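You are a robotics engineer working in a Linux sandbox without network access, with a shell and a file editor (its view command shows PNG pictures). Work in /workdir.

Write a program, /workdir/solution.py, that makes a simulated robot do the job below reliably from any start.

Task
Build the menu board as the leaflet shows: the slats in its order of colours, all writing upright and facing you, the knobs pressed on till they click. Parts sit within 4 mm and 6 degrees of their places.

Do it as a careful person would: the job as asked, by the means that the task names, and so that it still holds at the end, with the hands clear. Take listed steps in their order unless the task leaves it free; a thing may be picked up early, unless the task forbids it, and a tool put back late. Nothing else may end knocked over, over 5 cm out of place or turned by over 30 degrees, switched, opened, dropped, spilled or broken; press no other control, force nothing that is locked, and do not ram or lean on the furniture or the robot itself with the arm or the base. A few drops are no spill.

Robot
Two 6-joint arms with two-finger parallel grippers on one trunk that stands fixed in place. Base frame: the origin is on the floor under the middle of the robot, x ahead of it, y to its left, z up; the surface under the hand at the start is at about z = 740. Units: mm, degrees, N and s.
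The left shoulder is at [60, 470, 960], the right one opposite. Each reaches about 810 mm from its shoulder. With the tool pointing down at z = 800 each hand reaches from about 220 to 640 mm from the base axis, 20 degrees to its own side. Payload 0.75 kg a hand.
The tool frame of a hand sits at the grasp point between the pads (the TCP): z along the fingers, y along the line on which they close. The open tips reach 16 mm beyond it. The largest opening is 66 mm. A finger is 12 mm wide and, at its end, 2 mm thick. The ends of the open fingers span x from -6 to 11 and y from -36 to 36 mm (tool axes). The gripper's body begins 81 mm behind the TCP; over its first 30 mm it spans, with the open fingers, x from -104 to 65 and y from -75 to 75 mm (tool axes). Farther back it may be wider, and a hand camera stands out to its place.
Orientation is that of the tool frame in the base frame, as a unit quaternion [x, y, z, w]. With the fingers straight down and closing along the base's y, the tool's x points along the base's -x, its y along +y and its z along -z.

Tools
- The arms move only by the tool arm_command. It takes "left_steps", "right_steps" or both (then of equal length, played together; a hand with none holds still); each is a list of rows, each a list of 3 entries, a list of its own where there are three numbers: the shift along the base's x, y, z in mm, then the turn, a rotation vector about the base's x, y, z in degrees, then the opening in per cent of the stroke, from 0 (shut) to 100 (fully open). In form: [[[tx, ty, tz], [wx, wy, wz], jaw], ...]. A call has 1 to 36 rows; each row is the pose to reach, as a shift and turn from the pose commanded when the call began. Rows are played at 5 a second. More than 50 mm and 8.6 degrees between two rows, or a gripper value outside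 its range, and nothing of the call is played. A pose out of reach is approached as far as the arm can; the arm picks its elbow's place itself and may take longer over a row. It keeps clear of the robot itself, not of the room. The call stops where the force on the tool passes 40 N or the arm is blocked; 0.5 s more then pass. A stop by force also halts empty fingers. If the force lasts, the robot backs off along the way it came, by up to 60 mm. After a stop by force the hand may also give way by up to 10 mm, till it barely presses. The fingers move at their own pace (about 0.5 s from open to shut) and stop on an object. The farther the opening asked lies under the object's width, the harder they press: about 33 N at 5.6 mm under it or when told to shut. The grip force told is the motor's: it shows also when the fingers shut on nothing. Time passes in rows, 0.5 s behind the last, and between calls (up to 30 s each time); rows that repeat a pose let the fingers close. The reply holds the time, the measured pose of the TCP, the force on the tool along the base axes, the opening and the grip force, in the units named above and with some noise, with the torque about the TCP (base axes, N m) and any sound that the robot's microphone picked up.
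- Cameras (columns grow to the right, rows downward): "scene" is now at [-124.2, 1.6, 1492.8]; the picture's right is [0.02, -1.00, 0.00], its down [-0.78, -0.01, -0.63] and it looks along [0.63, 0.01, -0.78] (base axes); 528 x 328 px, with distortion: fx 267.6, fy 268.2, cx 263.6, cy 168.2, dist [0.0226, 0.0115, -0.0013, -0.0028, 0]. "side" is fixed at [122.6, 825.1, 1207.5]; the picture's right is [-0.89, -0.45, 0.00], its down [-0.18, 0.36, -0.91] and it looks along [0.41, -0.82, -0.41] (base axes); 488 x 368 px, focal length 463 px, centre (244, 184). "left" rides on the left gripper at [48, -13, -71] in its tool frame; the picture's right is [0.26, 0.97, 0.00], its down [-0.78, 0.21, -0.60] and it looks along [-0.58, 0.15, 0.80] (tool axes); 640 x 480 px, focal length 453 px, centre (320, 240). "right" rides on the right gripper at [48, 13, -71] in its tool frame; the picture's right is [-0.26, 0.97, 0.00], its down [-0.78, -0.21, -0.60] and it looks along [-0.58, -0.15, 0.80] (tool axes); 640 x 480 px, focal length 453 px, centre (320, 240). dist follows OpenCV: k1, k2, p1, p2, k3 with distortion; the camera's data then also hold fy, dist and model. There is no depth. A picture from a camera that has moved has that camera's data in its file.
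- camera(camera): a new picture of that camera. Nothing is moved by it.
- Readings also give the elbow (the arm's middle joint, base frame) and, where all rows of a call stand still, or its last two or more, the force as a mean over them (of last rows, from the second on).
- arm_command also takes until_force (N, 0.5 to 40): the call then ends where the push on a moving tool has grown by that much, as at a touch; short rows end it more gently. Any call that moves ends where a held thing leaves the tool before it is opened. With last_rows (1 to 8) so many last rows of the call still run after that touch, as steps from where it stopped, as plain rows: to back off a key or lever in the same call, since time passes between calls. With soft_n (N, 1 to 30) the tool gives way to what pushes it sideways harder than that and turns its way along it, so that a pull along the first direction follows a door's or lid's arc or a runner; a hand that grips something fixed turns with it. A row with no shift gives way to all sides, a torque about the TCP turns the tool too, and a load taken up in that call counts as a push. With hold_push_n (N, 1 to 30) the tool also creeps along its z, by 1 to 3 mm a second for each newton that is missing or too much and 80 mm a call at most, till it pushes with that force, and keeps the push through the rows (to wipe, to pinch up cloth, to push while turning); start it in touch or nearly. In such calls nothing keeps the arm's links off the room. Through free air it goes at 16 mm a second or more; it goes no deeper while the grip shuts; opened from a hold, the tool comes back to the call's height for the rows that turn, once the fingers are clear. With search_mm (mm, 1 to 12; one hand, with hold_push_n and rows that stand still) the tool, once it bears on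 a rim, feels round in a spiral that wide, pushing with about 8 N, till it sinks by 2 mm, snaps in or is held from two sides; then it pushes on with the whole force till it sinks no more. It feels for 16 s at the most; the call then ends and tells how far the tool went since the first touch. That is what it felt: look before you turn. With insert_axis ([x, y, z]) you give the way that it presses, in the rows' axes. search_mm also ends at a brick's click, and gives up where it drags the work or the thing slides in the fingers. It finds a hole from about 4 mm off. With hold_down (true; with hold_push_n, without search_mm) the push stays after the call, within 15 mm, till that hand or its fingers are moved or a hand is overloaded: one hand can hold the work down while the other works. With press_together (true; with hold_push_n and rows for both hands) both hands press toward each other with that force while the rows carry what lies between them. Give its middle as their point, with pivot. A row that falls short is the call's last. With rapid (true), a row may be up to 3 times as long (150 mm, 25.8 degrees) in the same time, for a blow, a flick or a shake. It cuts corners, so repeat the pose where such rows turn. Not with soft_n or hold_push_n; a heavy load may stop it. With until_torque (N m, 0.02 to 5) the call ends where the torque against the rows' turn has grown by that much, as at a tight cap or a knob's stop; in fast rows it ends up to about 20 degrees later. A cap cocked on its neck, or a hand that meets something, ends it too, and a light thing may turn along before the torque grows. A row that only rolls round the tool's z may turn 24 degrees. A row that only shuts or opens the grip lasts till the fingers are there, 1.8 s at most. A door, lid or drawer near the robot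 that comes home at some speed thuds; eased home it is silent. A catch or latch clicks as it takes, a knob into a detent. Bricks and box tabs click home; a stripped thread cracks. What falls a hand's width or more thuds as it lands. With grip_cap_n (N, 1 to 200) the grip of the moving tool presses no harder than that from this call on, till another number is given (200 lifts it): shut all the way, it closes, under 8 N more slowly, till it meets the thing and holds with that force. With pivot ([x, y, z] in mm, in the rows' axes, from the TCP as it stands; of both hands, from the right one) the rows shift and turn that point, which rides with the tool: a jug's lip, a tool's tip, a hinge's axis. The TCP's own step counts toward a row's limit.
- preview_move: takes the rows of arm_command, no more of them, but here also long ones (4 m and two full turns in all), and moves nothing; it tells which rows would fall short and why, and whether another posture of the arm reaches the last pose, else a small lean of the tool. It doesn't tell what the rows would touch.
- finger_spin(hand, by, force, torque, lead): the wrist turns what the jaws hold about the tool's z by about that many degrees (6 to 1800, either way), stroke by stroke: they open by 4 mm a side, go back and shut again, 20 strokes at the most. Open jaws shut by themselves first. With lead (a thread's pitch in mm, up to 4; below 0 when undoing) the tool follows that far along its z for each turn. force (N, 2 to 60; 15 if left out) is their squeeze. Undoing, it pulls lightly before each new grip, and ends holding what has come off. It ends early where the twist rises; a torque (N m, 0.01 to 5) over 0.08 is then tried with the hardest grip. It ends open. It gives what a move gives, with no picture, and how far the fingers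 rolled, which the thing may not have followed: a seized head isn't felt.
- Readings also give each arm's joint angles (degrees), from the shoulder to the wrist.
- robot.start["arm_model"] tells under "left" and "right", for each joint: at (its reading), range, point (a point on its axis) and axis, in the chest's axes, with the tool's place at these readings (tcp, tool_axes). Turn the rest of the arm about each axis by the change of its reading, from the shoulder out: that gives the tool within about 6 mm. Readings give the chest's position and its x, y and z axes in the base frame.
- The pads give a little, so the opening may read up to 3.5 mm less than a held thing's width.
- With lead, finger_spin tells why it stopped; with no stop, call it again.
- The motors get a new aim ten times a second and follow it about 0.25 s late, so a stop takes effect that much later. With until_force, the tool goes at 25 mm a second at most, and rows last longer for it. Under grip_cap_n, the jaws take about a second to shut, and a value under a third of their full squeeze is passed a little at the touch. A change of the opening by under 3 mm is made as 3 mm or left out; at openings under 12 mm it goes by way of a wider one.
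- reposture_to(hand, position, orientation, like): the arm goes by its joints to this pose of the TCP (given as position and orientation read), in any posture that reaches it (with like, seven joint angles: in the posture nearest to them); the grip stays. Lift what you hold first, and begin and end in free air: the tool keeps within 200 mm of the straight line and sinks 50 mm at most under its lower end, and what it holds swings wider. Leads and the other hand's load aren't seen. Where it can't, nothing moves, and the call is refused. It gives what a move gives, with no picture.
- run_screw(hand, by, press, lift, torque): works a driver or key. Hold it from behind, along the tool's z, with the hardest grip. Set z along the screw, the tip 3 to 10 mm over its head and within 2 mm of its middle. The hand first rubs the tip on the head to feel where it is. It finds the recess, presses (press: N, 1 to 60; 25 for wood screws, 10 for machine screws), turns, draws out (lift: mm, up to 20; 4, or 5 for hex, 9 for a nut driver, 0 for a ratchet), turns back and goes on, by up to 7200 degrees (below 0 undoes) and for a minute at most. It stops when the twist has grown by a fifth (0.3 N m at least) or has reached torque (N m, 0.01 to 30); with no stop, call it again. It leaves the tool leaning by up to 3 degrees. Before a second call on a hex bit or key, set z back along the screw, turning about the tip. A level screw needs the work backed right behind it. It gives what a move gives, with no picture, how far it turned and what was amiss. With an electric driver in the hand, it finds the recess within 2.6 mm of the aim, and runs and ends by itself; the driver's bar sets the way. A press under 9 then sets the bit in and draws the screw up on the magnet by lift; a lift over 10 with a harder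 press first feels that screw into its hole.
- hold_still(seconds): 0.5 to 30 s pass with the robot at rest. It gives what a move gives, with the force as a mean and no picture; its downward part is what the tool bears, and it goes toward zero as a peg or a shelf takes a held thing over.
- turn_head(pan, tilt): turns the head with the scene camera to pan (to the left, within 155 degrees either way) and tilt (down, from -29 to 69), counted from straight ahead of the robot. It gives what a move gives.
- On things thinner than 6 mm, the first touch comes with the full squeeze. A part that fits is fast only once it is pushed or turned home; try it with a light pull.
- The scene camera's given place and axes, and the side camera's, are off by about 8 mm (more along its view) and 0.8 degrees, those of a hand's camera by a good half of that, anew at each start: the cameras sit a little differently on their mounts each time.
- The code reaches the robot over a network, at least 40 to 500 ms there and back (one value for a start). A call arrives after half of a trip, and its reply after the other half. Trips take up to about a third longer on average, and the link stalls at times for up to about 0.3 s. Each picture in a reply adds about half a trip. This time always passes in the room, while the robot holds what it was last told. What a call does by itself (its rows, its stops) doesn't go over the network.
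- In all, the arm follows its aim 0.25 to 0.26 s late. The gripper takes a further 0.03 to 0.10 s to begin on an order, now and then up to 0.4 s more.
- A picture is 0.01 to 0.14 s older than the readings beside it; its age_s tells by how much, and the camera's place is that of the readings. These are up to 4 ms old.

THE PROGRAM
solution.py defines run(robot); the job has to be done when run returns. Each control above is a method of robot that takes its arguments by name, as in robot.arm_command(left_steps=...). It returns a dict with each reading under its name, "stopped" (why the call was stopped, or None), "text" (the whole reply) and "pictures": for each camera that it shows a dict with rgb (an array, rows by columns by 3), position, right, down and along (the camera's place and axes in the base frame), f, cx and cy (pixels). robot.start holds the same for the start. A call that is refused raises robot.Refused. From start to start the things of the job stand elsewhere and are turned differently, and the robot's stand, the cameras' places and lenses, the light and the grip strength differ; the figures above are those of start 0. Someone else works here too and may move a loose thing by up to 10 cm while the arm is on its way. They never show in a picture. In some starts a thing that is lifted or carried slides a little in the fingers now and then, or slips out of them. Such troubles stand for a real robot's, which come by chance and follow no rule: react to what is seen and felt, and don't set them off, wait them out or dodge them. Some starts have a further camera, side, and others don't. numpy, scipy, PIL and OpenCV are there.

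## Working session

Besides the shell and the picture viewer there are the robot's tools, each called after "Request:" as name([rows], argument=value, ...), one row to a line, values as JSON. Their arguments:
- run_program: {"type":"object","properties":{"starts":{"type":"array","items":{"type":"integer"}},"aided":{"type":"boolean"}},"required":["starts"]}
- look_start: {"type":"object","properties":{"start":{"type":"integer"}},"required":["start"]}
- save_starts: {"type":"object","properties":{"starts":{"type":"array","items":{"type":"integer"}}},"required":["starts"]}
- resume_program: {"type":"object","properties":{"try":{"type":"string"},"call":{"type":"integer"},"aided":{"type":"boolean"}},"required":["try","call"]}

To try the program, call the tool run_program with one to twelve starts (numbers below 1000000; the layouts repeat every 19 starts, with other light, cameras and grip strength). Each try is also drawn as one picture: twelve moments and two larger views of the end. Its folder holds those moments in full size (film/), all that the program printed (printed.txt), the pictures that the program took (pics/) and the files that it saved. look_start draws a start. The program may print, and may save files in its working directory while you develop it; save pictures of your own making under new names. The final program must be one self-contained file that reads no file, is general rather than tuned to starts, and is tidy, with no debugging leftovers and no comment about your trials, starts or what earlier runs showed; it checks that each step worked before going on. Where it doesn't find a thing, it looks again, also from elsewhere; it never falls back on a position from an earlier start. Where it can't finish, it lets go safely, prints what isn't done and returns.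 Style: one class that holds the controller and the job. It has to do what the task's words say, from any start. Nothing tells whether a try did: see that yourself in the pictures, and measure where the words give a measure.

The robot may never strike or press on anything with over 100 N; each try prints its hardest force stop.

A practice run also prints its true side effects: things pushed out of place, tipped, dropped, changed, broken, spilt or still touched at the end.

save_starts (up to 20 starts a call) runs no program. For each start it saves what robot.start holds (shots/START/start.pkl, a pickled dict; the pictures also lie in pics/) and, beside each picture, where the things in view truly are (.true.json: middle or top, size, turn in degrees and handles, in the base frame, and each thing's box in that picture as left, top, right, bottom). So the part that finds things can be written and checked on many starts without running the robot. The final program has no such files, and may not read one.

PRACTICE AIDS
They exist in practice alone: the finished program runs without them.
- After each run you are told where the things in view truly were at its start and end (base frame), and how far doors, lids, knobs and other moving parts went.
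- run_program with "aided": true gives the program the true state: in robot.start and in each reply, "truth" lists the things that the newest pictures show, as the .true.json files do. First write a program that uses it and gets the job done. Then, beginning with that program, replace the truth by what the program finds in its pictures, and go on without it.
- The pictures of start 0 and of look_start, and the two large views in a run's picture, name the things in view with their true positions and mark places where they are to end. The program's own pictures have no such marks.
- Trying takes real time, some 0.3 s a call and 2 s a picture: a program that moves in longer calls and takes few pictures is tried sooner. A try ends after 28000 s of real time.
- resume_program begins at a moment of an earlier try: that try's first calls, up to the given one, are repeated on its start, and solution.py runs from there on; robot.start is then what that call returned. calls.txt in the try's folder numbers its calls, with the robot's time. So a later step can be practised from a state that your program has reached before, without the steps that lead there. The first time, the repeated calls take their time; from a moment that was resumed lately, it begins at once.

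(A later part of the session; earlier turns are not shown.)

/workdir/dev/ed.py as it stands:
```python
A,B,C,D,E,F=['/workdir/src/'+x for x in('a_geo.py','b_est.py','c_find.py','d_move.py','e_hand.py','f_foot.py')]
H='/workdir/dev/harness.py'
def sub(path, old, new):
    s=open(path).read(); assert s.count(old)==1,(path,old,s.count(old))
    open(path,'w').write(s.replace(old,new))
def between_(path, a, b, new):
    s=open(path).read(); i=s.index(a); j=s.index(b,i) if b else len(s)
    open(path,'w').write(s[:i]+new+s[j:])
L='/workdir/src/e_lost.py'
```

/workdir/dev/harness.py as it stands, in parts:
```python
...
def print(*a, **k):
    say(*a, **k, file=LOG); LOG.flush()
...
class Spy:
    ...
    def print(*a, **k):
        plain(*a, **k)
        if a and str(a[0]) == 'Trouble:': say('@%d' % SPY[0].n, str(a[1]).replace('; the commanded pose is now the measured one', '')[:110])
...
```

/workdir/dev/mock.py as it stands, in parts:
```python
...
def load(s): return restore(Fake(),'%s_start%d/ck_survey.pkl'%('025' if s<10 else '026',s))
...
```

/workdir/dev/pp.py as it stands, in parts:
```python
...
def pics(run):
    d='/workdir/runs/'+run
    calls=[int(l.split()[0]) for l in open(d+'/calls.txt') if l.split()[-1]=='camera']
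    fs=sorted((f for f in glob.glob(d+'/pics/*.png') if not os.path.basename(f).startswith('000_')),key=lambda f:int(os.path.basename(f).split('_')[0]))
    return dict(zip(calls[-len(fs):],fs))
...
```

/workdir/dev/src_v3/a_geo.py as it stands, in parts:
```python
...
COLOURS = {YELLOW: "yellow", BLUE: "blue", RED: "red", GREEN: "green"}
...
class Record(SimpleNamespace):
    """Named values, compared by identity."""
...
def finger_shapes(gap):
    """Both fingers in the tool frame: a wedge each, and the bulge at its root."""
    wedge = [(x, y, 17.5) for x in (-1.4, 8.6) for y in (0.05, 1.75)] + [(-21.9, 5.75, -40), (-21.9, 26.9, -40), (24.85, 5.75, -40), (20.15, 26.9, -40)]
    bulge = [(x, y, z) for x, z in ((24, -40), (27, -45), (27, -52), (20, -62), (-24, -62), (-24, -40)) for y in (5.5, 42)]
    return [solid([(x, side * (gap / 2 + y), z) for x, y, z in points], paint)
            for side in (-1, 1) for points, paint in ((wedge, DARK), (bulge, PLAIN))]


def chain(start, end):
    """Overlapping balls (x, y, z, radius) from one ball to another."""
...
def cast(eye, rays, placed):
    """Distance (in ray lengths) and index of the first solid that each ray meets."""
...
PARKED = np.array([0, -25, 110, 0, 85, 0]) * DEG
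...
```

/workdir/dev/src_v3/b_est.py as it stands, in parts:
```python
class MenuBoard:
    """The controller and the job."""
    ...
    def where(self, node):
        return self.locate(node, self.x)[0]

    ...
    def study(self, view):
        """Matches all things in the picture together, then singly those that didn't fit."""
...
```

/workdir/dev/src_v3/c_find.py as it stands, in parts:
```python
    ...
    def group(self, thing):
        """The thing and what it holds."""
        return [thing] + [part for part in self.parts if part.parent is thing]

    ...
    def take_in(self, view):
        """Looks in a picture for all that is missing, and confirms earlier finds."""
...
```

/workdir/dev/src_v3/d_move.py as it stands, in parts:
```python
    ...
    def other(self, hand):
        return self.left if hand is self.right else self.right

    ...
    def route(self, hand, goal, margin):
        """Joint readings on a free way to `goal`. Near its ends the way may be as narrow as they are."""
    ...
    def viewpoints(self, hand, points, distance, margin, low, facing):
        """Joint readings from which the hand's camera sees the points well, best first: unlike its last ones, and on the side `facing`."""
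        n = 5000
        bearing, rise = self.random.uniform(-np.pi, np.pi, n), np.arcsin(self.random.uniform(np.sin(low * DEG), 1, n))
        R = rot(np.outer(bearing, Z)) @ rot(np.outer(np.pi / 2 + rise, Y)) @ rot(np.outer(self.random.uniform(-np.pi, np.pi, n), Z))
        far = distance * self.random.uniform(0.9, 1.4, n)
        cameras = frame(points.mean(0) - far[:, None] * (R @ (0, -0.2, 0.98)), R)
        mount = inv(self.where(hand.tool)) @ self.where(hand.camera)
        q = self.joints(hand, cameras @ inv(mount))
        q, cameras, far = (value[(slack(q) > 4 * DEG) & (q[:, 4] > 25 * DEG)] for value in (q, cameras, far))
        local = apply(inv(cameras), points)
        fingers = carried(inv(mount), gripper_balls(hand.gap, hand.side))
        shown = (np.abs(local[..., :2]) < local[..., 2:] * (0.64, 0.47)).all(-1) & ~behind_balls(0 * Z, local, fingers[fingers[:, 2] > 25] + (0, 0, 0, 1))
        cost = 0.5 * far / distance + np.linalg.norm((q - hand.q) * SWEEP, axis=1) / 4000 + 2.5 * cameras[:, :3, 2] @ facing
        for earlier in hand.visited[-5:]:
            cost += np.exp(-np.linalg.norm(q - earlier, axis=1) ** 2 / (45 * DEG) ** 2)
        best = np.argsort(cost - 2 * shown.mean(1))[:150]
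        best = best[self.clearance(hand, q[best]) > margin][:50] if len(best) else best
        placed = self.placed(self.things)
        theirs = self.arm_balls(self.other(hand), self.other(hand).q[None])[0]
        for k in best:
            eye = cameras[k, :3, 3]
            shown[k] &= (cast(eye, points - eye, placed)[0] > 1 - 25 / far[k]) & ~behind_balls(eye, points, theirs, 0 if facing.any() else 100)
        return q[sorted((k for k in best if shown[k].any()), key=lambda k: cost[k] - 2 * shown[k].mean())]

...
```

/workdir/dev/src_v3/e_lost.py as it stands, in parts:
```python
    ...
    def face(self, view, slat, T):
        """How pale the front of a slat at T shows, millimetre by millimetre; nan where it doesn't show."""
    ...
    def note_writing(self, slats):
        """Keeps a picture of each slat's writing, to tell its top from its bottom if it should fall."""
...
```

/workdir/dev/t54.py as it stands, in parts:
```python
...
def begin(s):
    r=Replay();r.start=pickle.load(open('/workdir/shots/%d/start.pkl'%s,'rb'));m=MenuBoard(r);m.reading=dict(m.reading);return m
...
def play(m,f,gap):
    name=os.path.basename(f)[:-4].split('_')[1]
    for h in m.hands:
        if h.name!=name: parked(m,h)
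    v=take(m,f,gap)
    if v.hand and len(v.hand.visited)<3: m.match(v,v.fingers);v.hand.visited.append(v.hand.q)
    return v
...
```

```bash
cd /workdir; cat dev/replay.py dev/t54.py dev/pp.py; ls runs/053_start90 | head; ls runs/053_start90/pics | wc -l; grep -n "camera" runs/053_start90/calls.txt | wc -l; sed -n 270,345p runs/053_start90/calls.txt | cut -c1-120
```

```text
exec(open('/workdir/dev/t15.py').read())
import glob,re
from PIL import Image
def pics(run):
    d='/workdir/runs/'+run
    calls=[int(l.split()[0]) for l in open(d+'/calls.txt') if l.split()[-1]=='camera']
    fs=sorted((f for f in glob.glob(d+'/pics/*.png') if not os.path.basename(f).startswith('000_')),key=lambda f:int(os.path.basename(f).split('_')[0]))
    return dict(zip(calls[-len(fs):],fs))
class Replay:
    n=0;truth=[]
    class Refused(Exception): pass
    def hold_still(s,seconds): return s.reading
    def camera(s,camera): return {'pictures':{camera:s.data}}
def take(m,f,gap=None):
    r=m.robot;r.data=json.load(open(f[:-3]+'json'));r.data['rgb']=np.array(Image.open(f).convert('RGB'))
    name=os.path.basename(f)[:-4].split('_')[1]
    if name=='scene': return m.picture()
    h=getattr(m,name);T=camera_frame(r.data)@inv(h.camera.pose)
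    r.reading=dict(m.reading);r.reading[name+'_position']=T[:3,3];r.reading[name+'_orientation']=Rotation.from_matrix(T[:3,:3]).as_quat();r.reading['text']=''
    if gap is not None: r.reading[name+'_finger_gap']=gap
    return m.picture(h)
def steps_of(run):
    d='/workdir/runs/'+run;cks=sorted(int(f[-8:-4]) for f in glob.glob(d+'/ck_[0-9][0-9][0-9][0-9].pkl'))
    for l in open(d+'/log.txt'):
        g=re.match(r'(FIT|ASIDE|DRAG) (\w+) call (\d+)',l)
        if g and int(g[3])-1 in cks: yield g[1],g[2],int(g[3])
def ends_stat(m,v,t):
    e=m.expected_edges(v,[t],m.x)
    if len(e.owner)<3: return np.zeros(6,int)
    px,mo=m.predict(v,[t],e,m.x);off=edge_offsets(v,e,px,np.full(len(px),3.));hit=np.abs(off)<0.3+2*np.hypot(0.4,0.15*v.f[0]/e.depth);out=[hit.sum(),len(hit)]
    for a in (0,1):
        d=mo[:,:,t.slot.start+a];k=np.abs((d*e.normal).sum(1))>0.6*np.linalg.norm(d,axis=1);out+=[(hit&k).sum(),k.sum()]
    return np.array(out)
exec(open('/workdir/dev/replay.py').read())
def begin(s):
    r=Replay();r.start=pickle.load(open('/workdir/shots/%d/start.pkl'%s,'rb'));m=MenuBoard(r);m.reading=dict(m.reading);return m
def parked(m,h):
    T=(h.shoulder@forward(PARKED[None])[0])[0];m.reading[h.name+'_position']=T[:3,3];m.reading[h.name+'_orientation']=Rotation.from_matrix(T[:3,:3]).as_quat();m.reading['text']='';m.take_reading(m.reading)
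def play(m,f,gap):
    name=os.path.basename(f)[:-4].split('_')[1]
    for h in m.hands:
        if h.name!=name: parked(m,h)
    v=take(m,f,gap)
    if v.hand and len(v.hand.visited)<3: m.match(v,v.fingers);v.hand.visited.append(v.hand.q)
    return v
if __name__=='offline' and len(sys.argv)>1:
    m=begin(76);P=pics('049_start76');print({k:os.path.basename(f) for k,f in P.items()})
    for c,f in P.items():
        if c>62: break
        v=play(m,f,65.9)
        if c>7: m.study(v);m.take_in(v)
        print(c,show(m.where(m.foot)),v.matched.get(m.foot))
    for t in (m.rail,*m.knobs):
        if t in m.things: m.forget(t)
    for c,f in P.items():
        if not 110<=c<=182: continue
        v=play(m,f,65.9 if c==121 else 27)
        if v.hand is m.right:
            if c in (114,127,144,162,179): m.loosen(m.foot, spread((1, 0.5, 0), (0, 0, 0.4)))
            try: m.spot(v,m.foot)
            except Failed as e: print(e)
        else: m.study(v)
        overlay(m,v,'/tmp/v%04d'%c)
        print(c,show(m.where(m.foot)),v.matched.get(m.foot),m.foot in v.slid, v.hand and (inv(m.where(m.foot))@m.where(v.hand.tool)@frame(TIPS))[:3].round(2).tolist())
    ims=[cv2.resize(cv2.imread('/tmp/v%04d.jpg'%c),(640,480)) for c in (114,121,127,130,144,147)]
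    cv2.imwrite('a.png',np.vstack([np.hstack(ims[:3]),np.hstack(ims[3:])]))
import sys,glob,os
def pics(run):
    d='/workdir/runs/'+run
    calls=[int(l.split()[0]) for l in open(d+'/calls.txt') if l.split()[-1]=='camera']
    fs=sorted((f for f in glob.glob(d+'/pics/*.png') if not os.path.basename(f).startswith('000_')),key=lambda f:int(os.path.basename(f).split('_')[0]))
    return dict(zip(calls[-len(fs):],fs))
import cv2,numpy as np
p=pics(sys.argv[1]);a,b=int(sys.argv[2]),int(sys.argv[3]);ims=[]
for c,f in p.items():
    if a<=c<=b:
        im=cv2.resize(cv2.imread(f),(533,400));cv2.putText(im,'%d %s'%(c,os.path.basename(f)),(5,18),0,.55,(0,255,255),2);ims.append(im)
ims=ims[:12];ims+=[np.zeros_like(ims[0])]*(-len(ims)%3)
cv2.imwrite(sys.argv[4],np.vstack([np.hstack(ims[i:i+3]) for i in range(0,len(ims),3)]))
calls.txt
film
film.png
pics
printed.txt
solution.py
788
390
270 411.5 s arm_command
271 412.6 s hold_still
272 412.7 s camera
273 415.8 s arm_command
274 417.4 s arm_command
275 420.3 s arm_command
276 421.3 s hold_still
277 421.4 s camera
278 421.7 s camera
279 426.5 s arm_command
280 428.1 s arm_command
281 431.3 s arm_command
282 432.3 s hold_still
283 432.4 s camera
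284 434.0 s arm_command
285 435.1 s hold_still
286 435.1 s camera
287 436.5 s arm_command
288 437.5 s arm_command
289 439.1 s arm_command
290 440.6 s arm_command
291 441.7 s hold_still
292 441.8 s camera
293 443.9 s arm_command
294 444.8 s reposture_to
295 445.7 s reposture_to
296 450.3 s arm_command
297 450.5 s camera
298 452.6 s arm_command
299 454.2 s arm_command
300 454.3 s camera
301 460.7 s arm_command
302 461.8 s hold_still
303 461.8 s camera
304 466.5 s arm_command
305 467.5 s hold_still
306 467.6 s camera
307 476.5 s arm_command
308 477.8 s hold_still
309 477.8 s camera
310 481.0 s arm_command
311 482.0 s hold_still
312 482.1 s camera
313 488.0 s arm_command
314 489.1 s hold_still
315 489.2 s camera
316 492.9 s arm_command
317 494.3 s arm_command
318 495.7 s arm_command
319 495.8 s camera
320 502.5 s arm_command
321 503.6 s hold_still
322 503.6 s camera
323 507.7 s arm_command
324 508.8 s hold_still
325 508.8 s camera
326 513.9 s arm_command
327 514.9 s hold_still
328 515.0 s camera
329 520.6 s arm_command
330 521.7 s hold_still
331 521.8 s camera
332 528.1 s arm_command
333 529.2 s hold_still
334 529.3 s camera
335 537.1 s arm_command
336 538.5 s arm_command
337 539.8 s arm_command
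338 539.9 s camera
339 549.1 s arm_command
340 550.1 s arm_command
341 551.2 s hold_still
342 551.2 s camera
343 558.6 s arm_command
344 559.6 s hold_still
345 559.7 s camera
```

View /workdir/runs/053_start90/film.png

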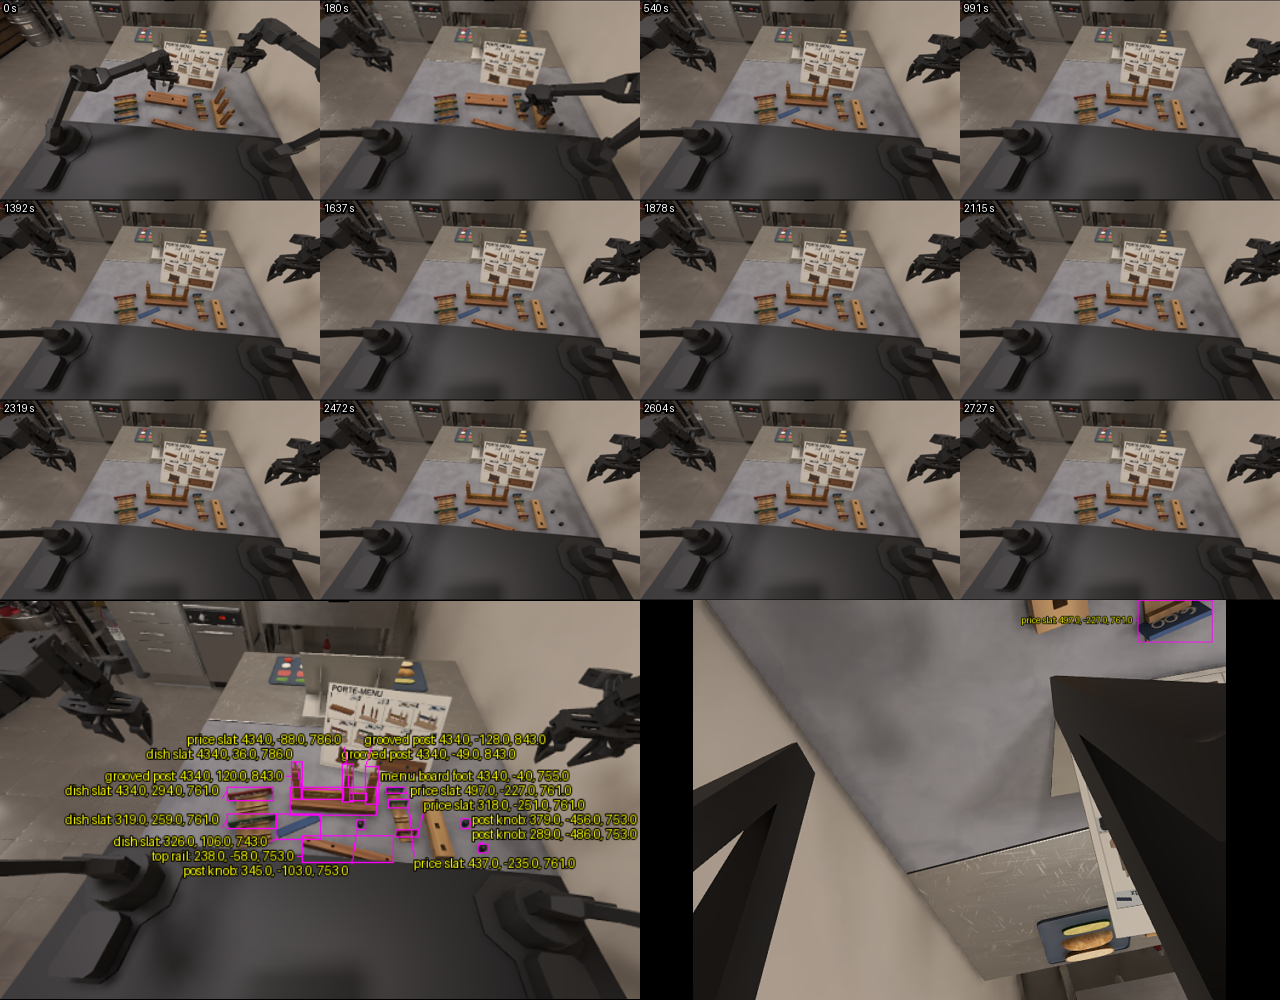

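```bash
cd /workdir; python3 dev/pp.py 053_start90 297 335 dev/a.png; sed -n '/^def colour_cast/,/^def scan/p' src/a_geo.py; sed -n '/^def likeness/,/^$/p' src/a_geo.py; cat dev/t15.py
```

```text
def colour_cast(view):
    """Log colour ratios of the table's grey; nan where little of it shows."""
    spots = grid(range(280, 700, 5), range(-520, 460, 5))
    pixels = pixels_at(view, np.moveaxis(cv2.blur(view.rgb, (3, 3)), 2, 0), spots[in_picture(view, *project(view, spots))]).T + 4
    ratios = np.log(pixels[:, ::2] / pixels[:, 1:2])[pixels.mean(1) > 60]
    grey = np.zeros(2)
    for radius in (0.25, 0.12, 0.07, 0.07):
        near = np.linalg.norm(ratios - grey, axis=1) < radius
        grey = np.median(ratios[near], axis=0) if near.sum() > 100 else np.full(2, np.nan)
    return grey


def paint_maps(rgb, grey):
    """For each paint, how much each pixel looks like it."""
    image = cv2.GaussianBlur(rgb, (0, 0), 0.8) + 4
    u = np.log(image[..., 0] / image[..., 1]) - np.float32(grey[0])
    v = np.log(image[..., 2] / image[..., 1]) - np.float32(grey[1])
    light = image.mean(2)
    strength, hue = np.hypot(u, v) * ramp(light, 10, 34), np.degrees(np.arctan2(v, u))
    bands = ((-51, 18, 0.2, 0.36), (-80, 11, 0.4, 0.6), (125, 35, 0.08, 0.2), (-8, 22, 0.25, 0.45), (-135, 32, 0.15, 0.3))
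    maps = [ramp(np.abs((hue - middle + 180) % 360 - 180), half + 4, half - 4) * ramp(strength, low, high) for middle, half, low, high in bands]
    tinted = cv2.dilate(np.max(maps, axis=0), np.ones((3, 3)))
    return np.stack(maps + [tinted, -np.log(light) / 0.7]).astype(np.float32)


def project(view, points):
    """Pixels and depths of points."""
    local = (points - view.T[:3, 3]) @ view.T[:3, :3]
    x, y = np.moveaxis(local[..., :2] / np.maximum(local[..., 2:], 1.0), -1, 0)
    if view.dist is not None:
        k1, k2, p1, p2, k3 = view.dist
        r2 = np.minimum(x * x + y * y, 3)
        gain = 1 + r2 * (k1 + r2 * (k2 + r2 * k3))
        x, y = x * gain + 2 * p1 * x * y + p2 * (r2 + 2 * x * x), y * gain + p1 * (r2 + 2 * y * y) + 2 * p2 * x * y
    return np.stack([x, y], -1) * view.f + view.centre, local[..., 2]


def pixel_motion(view, points):
    """How the points' pixels move under a twist about the base origin, (n, 2, 6)."""
    local = (points - view.T[:3, 3]) @ view.T[:3, :3]
    slope = (view.T[:3, :2].T - (local[:, :2] / local[:, 2:])[:, :, None] * view.T[:3, 2]) * (view.f / local[:, 2:])[:, :, None]
    return np.concatenate([slope, np.cross(points[:, None], slope)], 2)


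def in_picture(view, px, depth, border=5):
    return (depth > 20) & (px >= border).all(-1) & (px < np.array(view.size) - border).all(-1)


def pixels_at(view, image, points):
    column, row = project(view, points)[0].round().astype(int).T
    return image[..., row, column]


def cast(eye, rays, placed):
    """Distance (in ray lengths) and index of the first solid that each ray meets."""
    nearest, which = np.full(len(rays), np.inf), np.full(len(rays), -1)
    unit = rays / np.linalg.norm(rays, axis=1, keepdims=True)
    for k, (body, T) in enumerate(placed):
        origin = (eye - T[:3, 3]) @ T[:3, :3]
        towards = T[:3, :3] @ (body.middle - origin)
        i = np.flatnonzero(towards @ towards - np.maximum(unit @ towards, 0) ** 2 < body.radius ** 2)
        if len(i):
            slope = rays[i] @ (T[:3, :3] @ body.planes[:, :3].T)
            slope[np.abs(slope) < 1e-9] = 1e-9
            t = -(body.planes[:, :3] @ origin + body.planes[:, 3]) / slope
            enter, leave = np.where(slope < 0, t, -np.inf).max(1), np.where(slope >= 0, t, np.inf).min(1)
            hit = (enter < leave) & (enter > 0) & (enter < nearest[i])
            nearest[i[hit]], which[i[hit]] = enter[hit], k
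    return nearest, which


def behind_balls(eye, points, balls, beyond=0.0):
    """Which points are covered by one of the balls (x, y, z, radius) that lies less than `beyond` past them."""
    rays = points - eye
    length = np.linalg.norm(rays, axis=-1, keepdims=True)
    towards = balls[:, :3] - eye
    along = (rays / length) @ towards.T
    return (((towards ** 2).sum(1) - along ** 2 < balls[:, 3] ** 2) & (along > 0) & (along < length + beyond)).any(-1)


def some(edges, chosen):
    return Record(**{name: value[chosen] for name, value in vars(edges).items()})


def outline(view, placed, spacing, border=5):
    """Points, `spacing` pixels apart, on the visible outlines where a solid stands against another paint."""
    eye, rows = view.T[:3, 3], [np.zeros((0, 7))]
    for k, (body, T) in enumerate(placed):
        facing = body.faces[:, :3] @ ((eye - T[:3, 3]) @ T[:3, :3]) + body.faces[:, 3] > 0
        rim = body.edges[facing[body.edges[:, 2]] != facing[body.edges[:, 3]]]
        if body.paint == PLAIN or not len(rim):
            continue
        corners = apply(T, body.points) - eye
        a, b = corners[rim[:, 0]], corners[rim[:, 1]]
        side = np.cross(a, b)
        size = np.linalg.norm(side, axis=1) + 1e-9
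        pixels = view.f[0] * size / np.linalg.norm(a + b, axis=1) * 2 / np.maximum((a + b) @ view.T[:3, 2] / 2, 40)
        count = (pixels / spacing + np.arange(len(rim)) * 0.618 % 1).astype(int)
        i = np.repeat(np.arange(len(rim)), count)
        share = (np.arange(len(i)) - (np.cumsum(count) - count)[i] + 0.5) / count[i]
        side *= (-np.sign(side @ (corners.mean(0))) / size)[:, None]
        rows.append(np.column_stack([eye + a[i] + share[:, None] * (b - a)[i], side[i], np.full(len(i), k)]))
    rows = np.vstack(rows)
    px, depth = project(view, rows[:, :3])
    shown = in_picture(view, px, depth, border)
    rows, depth = rows[shown], depth[shown]
    points, side, index = rows[:, :3], rows[:, 3:6], rows[:, 6].astype(int)
    normal = side @ view.T[:3, :2]
    normal /= np.linalg.norm(normal, axis=1, keepdims=True)
    pixel = side * (depth / view.f[0])[:, None]
    paints = np.array([body.paint for body, _ in placed] + [-1])
    _, inner = cast(eye, points - 1.5 * pixel - eye, placed)
    distance, outer = cast(eye, points + 3 * pixel - eye, placed)
    edges = Record(points=points, normal=normal, solid=index, paint=paints[index], depth=depth)
    return some(edges, (inner == index) & (distance > 0.97) & (paints[outer] != paints[index]))


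def contrast(view, edges, px, width):
    """How much more of its paint lies just inside than just outside of each outline point, for stacks of trial pixels."""
    def paint_at(where):
        column, row = (np.clip(where[..., k] + 0.5, 0, view.size[k] - 1).astype(int) for k in (0, 1))
        return view.maps[edges.paint, row, column]
    return np.clip(paint_at(px - width * edges.normal) - paint_at(px + width * edges.normal), -0.5, 1)


def scan(view, placed, spots, turns, width):
def likeness(first, second):
    """The best correlation, over small shifts, of two pictures of a slat's face (nan: hidden); nan if too little of them shows."""
    def along_rows(image, both):
        return np.where(both, image - np.where(both, image, 0).sum(1, keepdims=True) / both.sum(1, keepdims=True).clip(1), 0).ravel()
    scores = [np.nan]
    for shift in itertools.product(range(-2, 3), range(-4, 5)):
        moved = np.roll(second, shift, (0, 1))
        both = np.isfinite(first + moved)
        if both.mean() > 0.3:
            a, b = along_rows(first, both), along_rows(moved, both)
            scores.append(a @ b / np.sqrt((a @ a) * (b @ b) + 1e-9))
    return np.fmax.reduce(scores)

import pickle,numpy as np,sys,glob,json,cv2
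src=''.join(open(p).read() for p in sorted(glob.glob('/workdir/src/[a-y]_*.py')))+open('/workdir/dev/harness.py').read()
__name__='offline';exec(src)
class Fake:
    n=0
    def camera(self,camera):
        d=json.load(open(self.file+'.json'));d['rgb']=cv2.imread(self.file+'.png')[:,:,::-1];return {'pictures':{camera:d}}
def shot(m,h,file):
    m.robot.file=file;d=json.load(open(file+'.json'))
    told=frame(d["position"], Rotation.from_matrix(np.column_stack([d["right"], d["down"], d["along"]])).as_matrix())
    T=told@inv(h.camera.pose);m.reading[h.name+'_position']=T[:3,3];m.reading[h.name+'_orientation']=Rotation.from_matrix(T[:3,:3]).as_quat()
    return m.picture(h)
def residuals(m,v,t):
    e=m.expected_edges(v,[t],m.x);px=project(v,e.points)[0];o=edge_offsets(v,e,px,np.full(len(px),4.))
    key=np.round(np.arctan2(e.normal[:,1],e.normal[:,0])/DEG/30).astype(int)*1000+e.solid
    for k in np.unique(key):
        s=key==k
        if s.sum()>2 and np.isfinite(o[s]).any(): print('  ',t.kind,'solid',e.solid[s][0],'n',s.sum(),'local',e.local[s].mean(0).round(),'depth %.0f'%e.depth[s].mean(),'off med %.2f sd %.2f'%(np.nanmedian(o[s]),np.nanstd(o[s])))
```

View /workdir/dev/a.png

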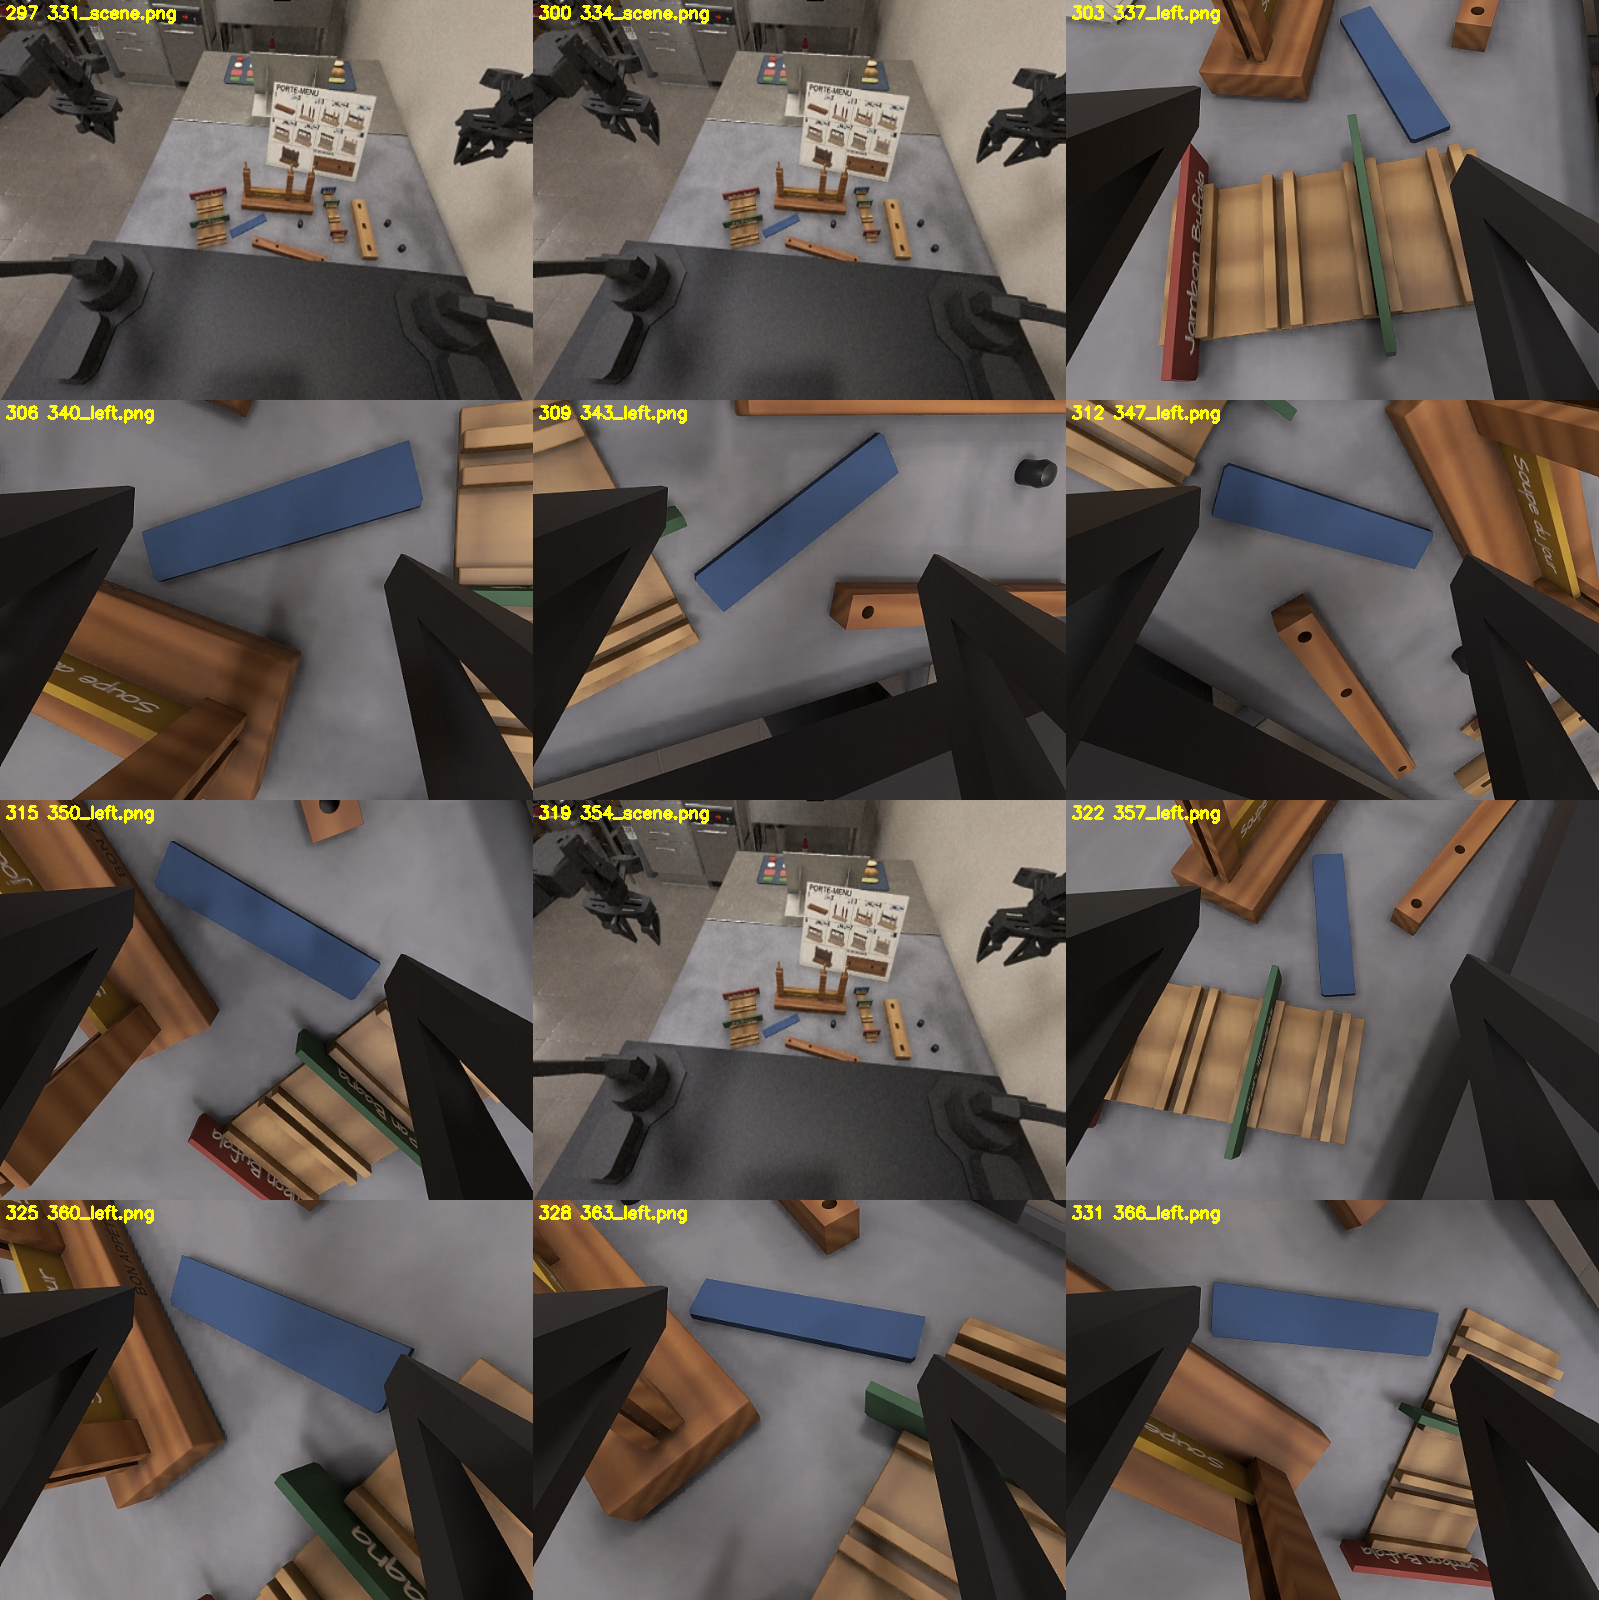

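Request:
save_starts(starts=[90])

```text
shots/90: start.pkl, pics/000_scene.true.json, pics/000_right.true.json, pics/000_left.true.json, pics/000_side.true.json
```

```bash
cd /workdir/dev; python3 pp.py 053_start90 42 75 a.png; cat > t56.py <<'EOF'
exec(open('/workdir/dev/t54.py').read().split("if __name__")[0])
m=begin(90);P=pics('053_start90')
for c,f in P.items():
    if c>72: break
    v=play(m,f,65.9)
    if c>7: m.study(v);m.take_in(v)
    if c>40 and v.hand: print(c,os.path.basename(f),[ (s.kind[0],COLOURS.get(s.paint,'?')[0],round(np.isfinite(m.face(v,s,m.where(s))).mean(),2)) for s in m.slats])
EOF
python3 t56.py 2>&1 | grep -v GUESS
```

```text
COLOURS (2, 4, 1, 3) 2.0
COLOURS (3, 1, 4, 2) 2.0
ORDER (1, 2, 3, 4) 0.62
ORDER (4, 3, 2, 1) 0.0
ORDER (4, 3, 2, 1) 0.0
41 052_right.png [('d', 'b', np.float64(0.0)), ('d', 'g', np.float64(0.0)), ('d', 'y', np.float64(0.0)), ('d', 'r', np.float64(0.0)), ('p', 'r', np.float64(0.0)), ('p', 'y', np.float64(0.82)), ('p', 'g', np.float64(0.72)), ('p', 'b', np.float64(0.82))]
ORDER (4, 3, 2, 1) 0.0
44 056_right.png [('d', 'b', np.float64(0.0)), ('d', 'g', np.float64(0.0)), ('d', 'y', np.float64(0.0)), ('d', 'r', np.float64(0.0)), ('p', 'r', np.float64(0.0)), ('p', 'y', np.float64(0.0)), ('p', 'g', np.float64(0.83)), ('p', 'b', np.float64(0.83))]
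ORDER (1, 2, 3, 4) 0.89
48 061_right.png [('d', 'b', np.float64(0.0)), ('d', 'g', np.float64(0.0)), ('d', 'y', np.float64(0.0)), ('d', 'r', np.float64(0.0)), ('p', 'r', np.float64(0.03)), ('p', 'y', np.float64(0.81)), ('p', 'g', np.float64(0.81)), ('p', 'b', np.float64(0.81))]
51 065_right.png [('d', 'b', np.float64(0.0)), ('d', 'g', np.float64(0.0)), ('d', 'y', np.float64(0.0)), ('d', 'r', np.float64(0.0)), ('p', 'r', np.float64(0.76)), ('p', 'y', np.float64(0.79)), ('p', 'g', np.float64(0.79)), ('p', 'b', np.float64(0.78))]
55 070_left.png [('d', 'b', np.float64(0.29)), ('d', 'g', np.float64(0.8)), ('d', 'y', np.float64(0.81)), ('d', 'r', np.float64(0.78)), ('p', 'r', np.float64(0.0)), ('p', 'y', np.float64(0.0)), ('p', 'g', np.float64(0.0)), ('p', 'b', np.float64(0.0))]
58 073_left.png [('d', 'b', np.float64(0.03)), ('d', 'g', np.float64(0.76)), ('d', 'y', np.float64(0.81)), ('d', 'r', np.float64(0.75)), ('p', 'r', np.float64(0.0)), ('p', 'y', np.float64(0.0)), ('p', 'g', np.float64(0.0)), ('p', 'b', np.float64(0.0))]
61 077_left.png [('d', 'b', np.float64(0.01)), ('d', 'g', np.float64(0.74)), ('d', 'y', np.float64(0.81)), ('d', 'r', np.float64(0.75)), ('p', 'r', np.float64(0.0)), ('p', 'y', np.float64(0.0)), ('p', 'g', np.float64(0.0)), ('p', 'b', np.float64(0.0))]
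66 083_left.png [('d', 'b', np.float64(0.0)), ('d', 'g', np.float64(0.0)), ('d', 'y', np.float64(0.0)), ('d', 'r', np.float64(0.0)), ('p', 'r', np.float64(0.0)), ('p', 'y', np.float64(0.0)), ('p', 'g', np.float64(0.0)), ('p', 'b', np.float64(0.0))]
69 086_left.png [('d', 'b', np.float64(0.0)), ('d', 'g', np.float64(0.0)), ('d', 'y', np.float64(0.0)), ('d', 'r', np.float64(0.02)), ('p', 'r', np.float64(0.0)), ('p', 'y', np.float64(0.0)), ('p', 'g', np.float64(0.0)), ('p', 'b', np.float64(0.0))]
```

View /workdir/dev/a.png

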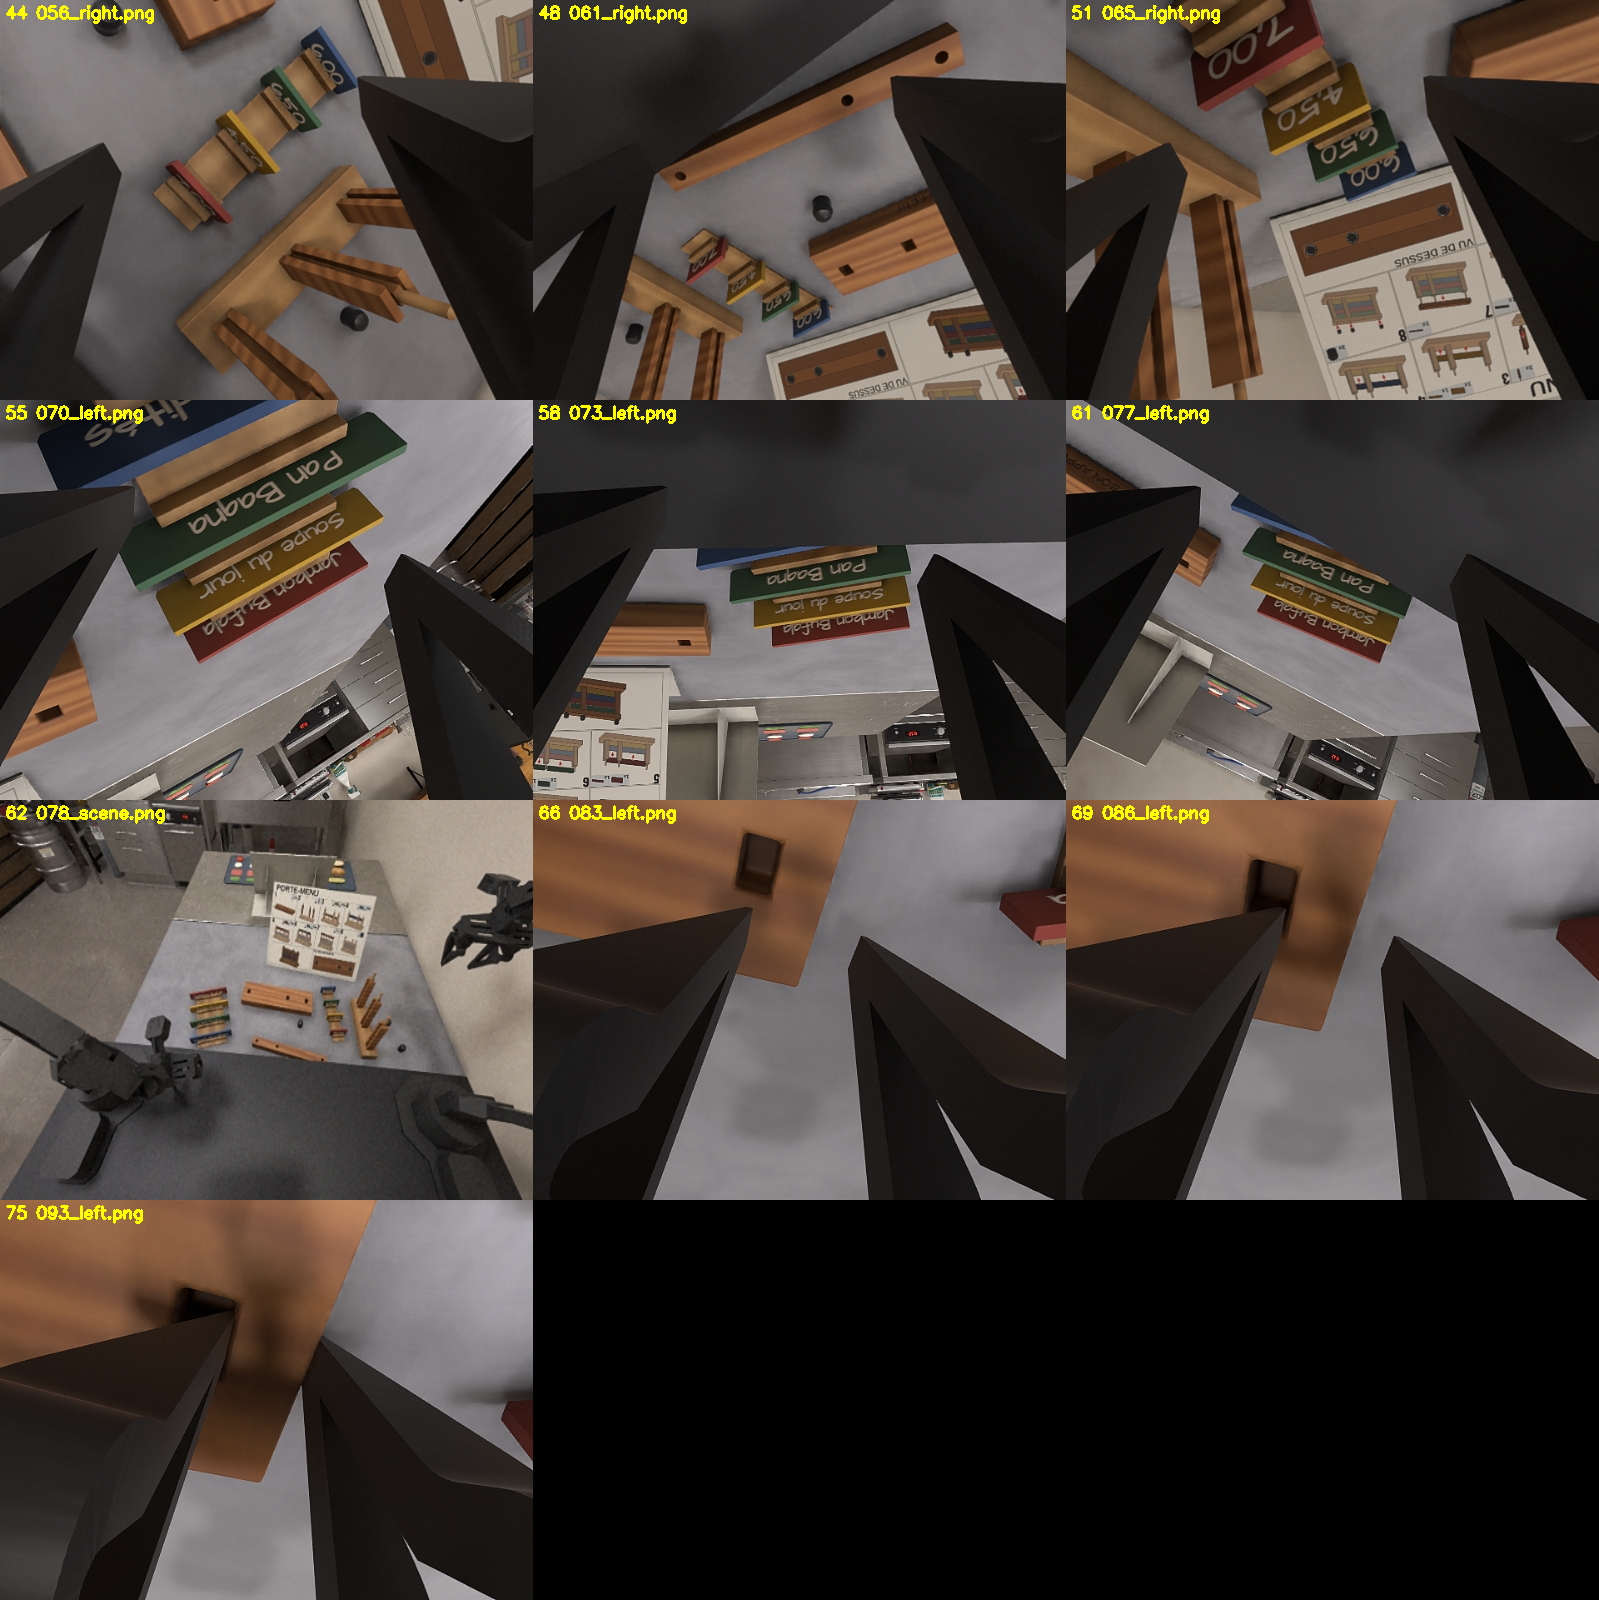

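```bash
cd /workdir/dev; cat > t57.py <<'EOF'
exec(open('mock.py').read())
def fake_view_of(m,points,distance,hands=None,margin=25,low=40,facing=0*Z):
    for hand in hands or sorted(m.hands, key=lambda hand: np.linalg.norm(hand.shoulder[:3, 3] - points.mean(0))):
        m.other(hand).q=PARKED.copy()
        for q in itertools.chain.from_iterable(m.viewpoints(hand, points, distance * k, margin, low, facing)[:2] for k in (1, 1.4, 1.9)):
            try: m.route(hand,q,margin)
            except Failed: continue
            hand.q=q;hand.visited.append(q);hand.tool.solids=finger_shapes(hand.gap);m.count+=1
            return Record(hand=hand,camera=hand.camera,T=m.where(hand.camera),size=(640,480),rgb=np.ones((480,640,3),np.float32),f=np.array([453.,453]),centre=np.array([319.5,239.5]),dist=None,fingers=[hand.tool])
    print('no view')
MenuBoard.view_of=fake_view_of
for s in range(int(sys.argv[1]),19,2):
    m=load(s);m.count=0;t0=time.time()
    for h in m.hands: h.q=PARKED.copy();h.gap=65.9
    for kind in ('price','dish'): m.note_writing(m.group(m.racks[kind])[1:])
    print(s,'views',m.count,np.array([np.isfinite(t.writing).mean() for t in m.slats]),'x',round(min(m.where(t)[0,3] for t in m.slats)),'%.1fs'%(time.time()-t0),flush=True)
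EOF
(python3 t57.py 0 > /tmp/a.txt & python3 t57.py 1 > /tmp/b.txt; wait); cat /tmp/a.txt /tmp/b.txt | sort -n
cat > /tmp/p.py <<'EOF'
exec(open('/workdir/dev/ed.py').read())
sub(D, '''        cost = 0.5 * far / distance''', '''        shown &= np.transpose([cast(point, cameras[:, :3, 3] - point, [(self.STAND, np.eye(4))])[0] > 1 for point in points])
        cost = 0.5 * far / distance''')
EOF
python3 /tmp/p.py; echo; (python3 t57.py 0 > /tmp/a.txt & python3 t57.py 1 > /tmp/b.txt; wait); cat /tmp/a.txt /tmp/b.txt | sort -n
```

```text
0 views 3 [0.72 0.81 0.81 0.81 0.79 0.79 0.79 0.75] x 338 0.9s
1 views 3 [0.81 0.8  0.81 0.76 0.71 0.77 0.76 0.7 ] x 332 0.8s
2 views 3 [0.81 0.67 0.81 0.72 0.79 0.8  0.78 0.67] x 376 0.8s
3 views 3 [0.8  0.8  0.81 0.76 0.75 0.79 0.79 0.79] x 304 0.8s
4 views 4 [0.62 0.72 0.75 0.81 0.79 0.8  0.74 0.77] x 417 1.2s
5 views 3 [0.81 0.81 0.81 0.79 0.7  0.8  0.8  0.77] x 289 0.8s
6 views 3 [0.8  0.8  0.81 0.77 0.74 0.8  0.8  0.79] x 375 0.7s
7 views 3 [0.76 0.81 0.81 0.77 0.77 0.8  0.8  0.75] x 377 0.9s
8 views 4 [0.8  0.74 0.81 0.71 0.79 0.79 0.76 0.79] x 371 0.9s
9 views 2 [0.62 0.81 0.81 0.76 0.75 0.79 0.79 0.81] x 294 0.6s
10 views 4 [0.76 0.81 0.81 0.76 0.79 0.8  0.75 0.79] x 412 1.1s
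11 views 5 [0.   0.74 0.8  0.81 0.79 0.8  0.76 0.78] x 248 1.3s
12 views 3 [0.8  0.74 0.81 0.75 0.73 0.8  0.8  0.74] x 295 0.7s
13 views 4 [0.64 0.81 0.81 0.76 0.76 0.8  0.79 0.7 ] x 284 1.4s
14 views 3 [0.62 0.8  0.81 0.78 0.8  0.8  0.8  0.78] x 261 0.9s
15 views 3 [0.78 0.79 0.81 0.74 0.78 0.79 0.76 0.63] x 349 0.7s
16 views 3 [0.62 0.81 0.81 0.77 0.79 0.79 0.76 0.79] x 389 1.2s
17 views 3 [0.81 0.81 0.81 0.77 0.72 0.79 0.8  0.77] x 315 0.9s
18 views 4 [0.8  0.8  0.77 0.68 0.8  0.79 0.79 0.76] x 305 0.8s

0 views 3 [0.72 0.81 0.81 0.81 0.79 0.79 0.79 0.75] x 338 0.8s
1 views 3 [0.81 0.8  0.81 0.76 0.71 0.77 0.76 0.7 ] x 332 0.7s
2 views 3 [0.81 0.67 0.81 0.72 0.79 0.8  0.78 0.67] x 376 0.8s
3 views 3 [0.8  0.8  0.81 0.76 0.75 0.79 0.79 0.79] x 304 0.8s
4 views 4 [0.62 0.72 0.75 0.81 0.79 0.8  0.74 0.77] x 417 1.1s
5 views 3 [0.81 0.81 0.81 0.79 0.7  0.8  0.8  0.77] x 289 0.6s
6 views 3 [0.8  0.8  0.81 0.77 0.74 0.8  0.8  0.79] x 375 1.1s
7 views 3 [0.76 0.81 0.81 0.77 0.77 0.8  0.8  0.75] x 377 0.8s
8 views 4 [0.8  0.74 0.81 0.71 0.79 0.79 0.76 0.79] x 371 1.0s
9 views 2 [0.62 0.81 0.81 0.76 0.75 0.79 0.79 0.81] x 294 0.7s
10 views 4 [0.76 0.81 0.81 0.76 0.79 0.8  0.75 0.79] x 412 1.2s
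11 views 4 [0.77 0.74 0.8  0.81 0.79 0.8  0.76 0.78] x 248 1.2s
12 views 3 [0.8  0.74 0.81 0.75 0.73 0.8  0.8  0.74] x 295 0.8s
13 views 3 [0.81 0.81 0.81 0.76 0.76 0.8  0.79 0.7 ] x 284 1.2s
14 views 3 [0.62 0.8  0.81 0.78 0.8  0.8  0.8  0.78] x 261 0.8s
15 views 3 [0.78 0.79 0.81 0.74 0.78 0.79 0.76 0.63] x 349 0.8s
16 views 3 [0.62 0.81 0.81 0.77 0.79 0.79 0.76 0.79] x 389 1.2s
17 views 3 [0.81 0.81 0.81 0.77 0.72 0.79 0.8  0.77] x 315 1.1s
18 views 4 [0.8  0.8  0.77 0.68 0.8  0.79 0.79 0.76] x 305 0.8s
```

```bash
cd /workdir/dev; grep -n "reposture" ../runs/053_start93/calls.txt; grep -n "reposture" ../runs/053_start96/calls.txt
```

```text
1:1 0.9 s reposture_to
4:4 3.0 s reposture_to
87:87 201.0 s reposture_to
88:88 201.9 s reposture_to
130:130 305.4 s reposture_to
131:131 306.2 s reposture_to
181:181 409.3 s reposture_to
182:182 410.1 s reposture_to
1:1 1.0 s reposture_to
4:4 3.8 s reposture_to
593:593 985.0 s reposture_to
594:594 986.1 s reposture_to
610:610 1012.7 s reposture_to
611:611 1013.8 s reposture_to
```

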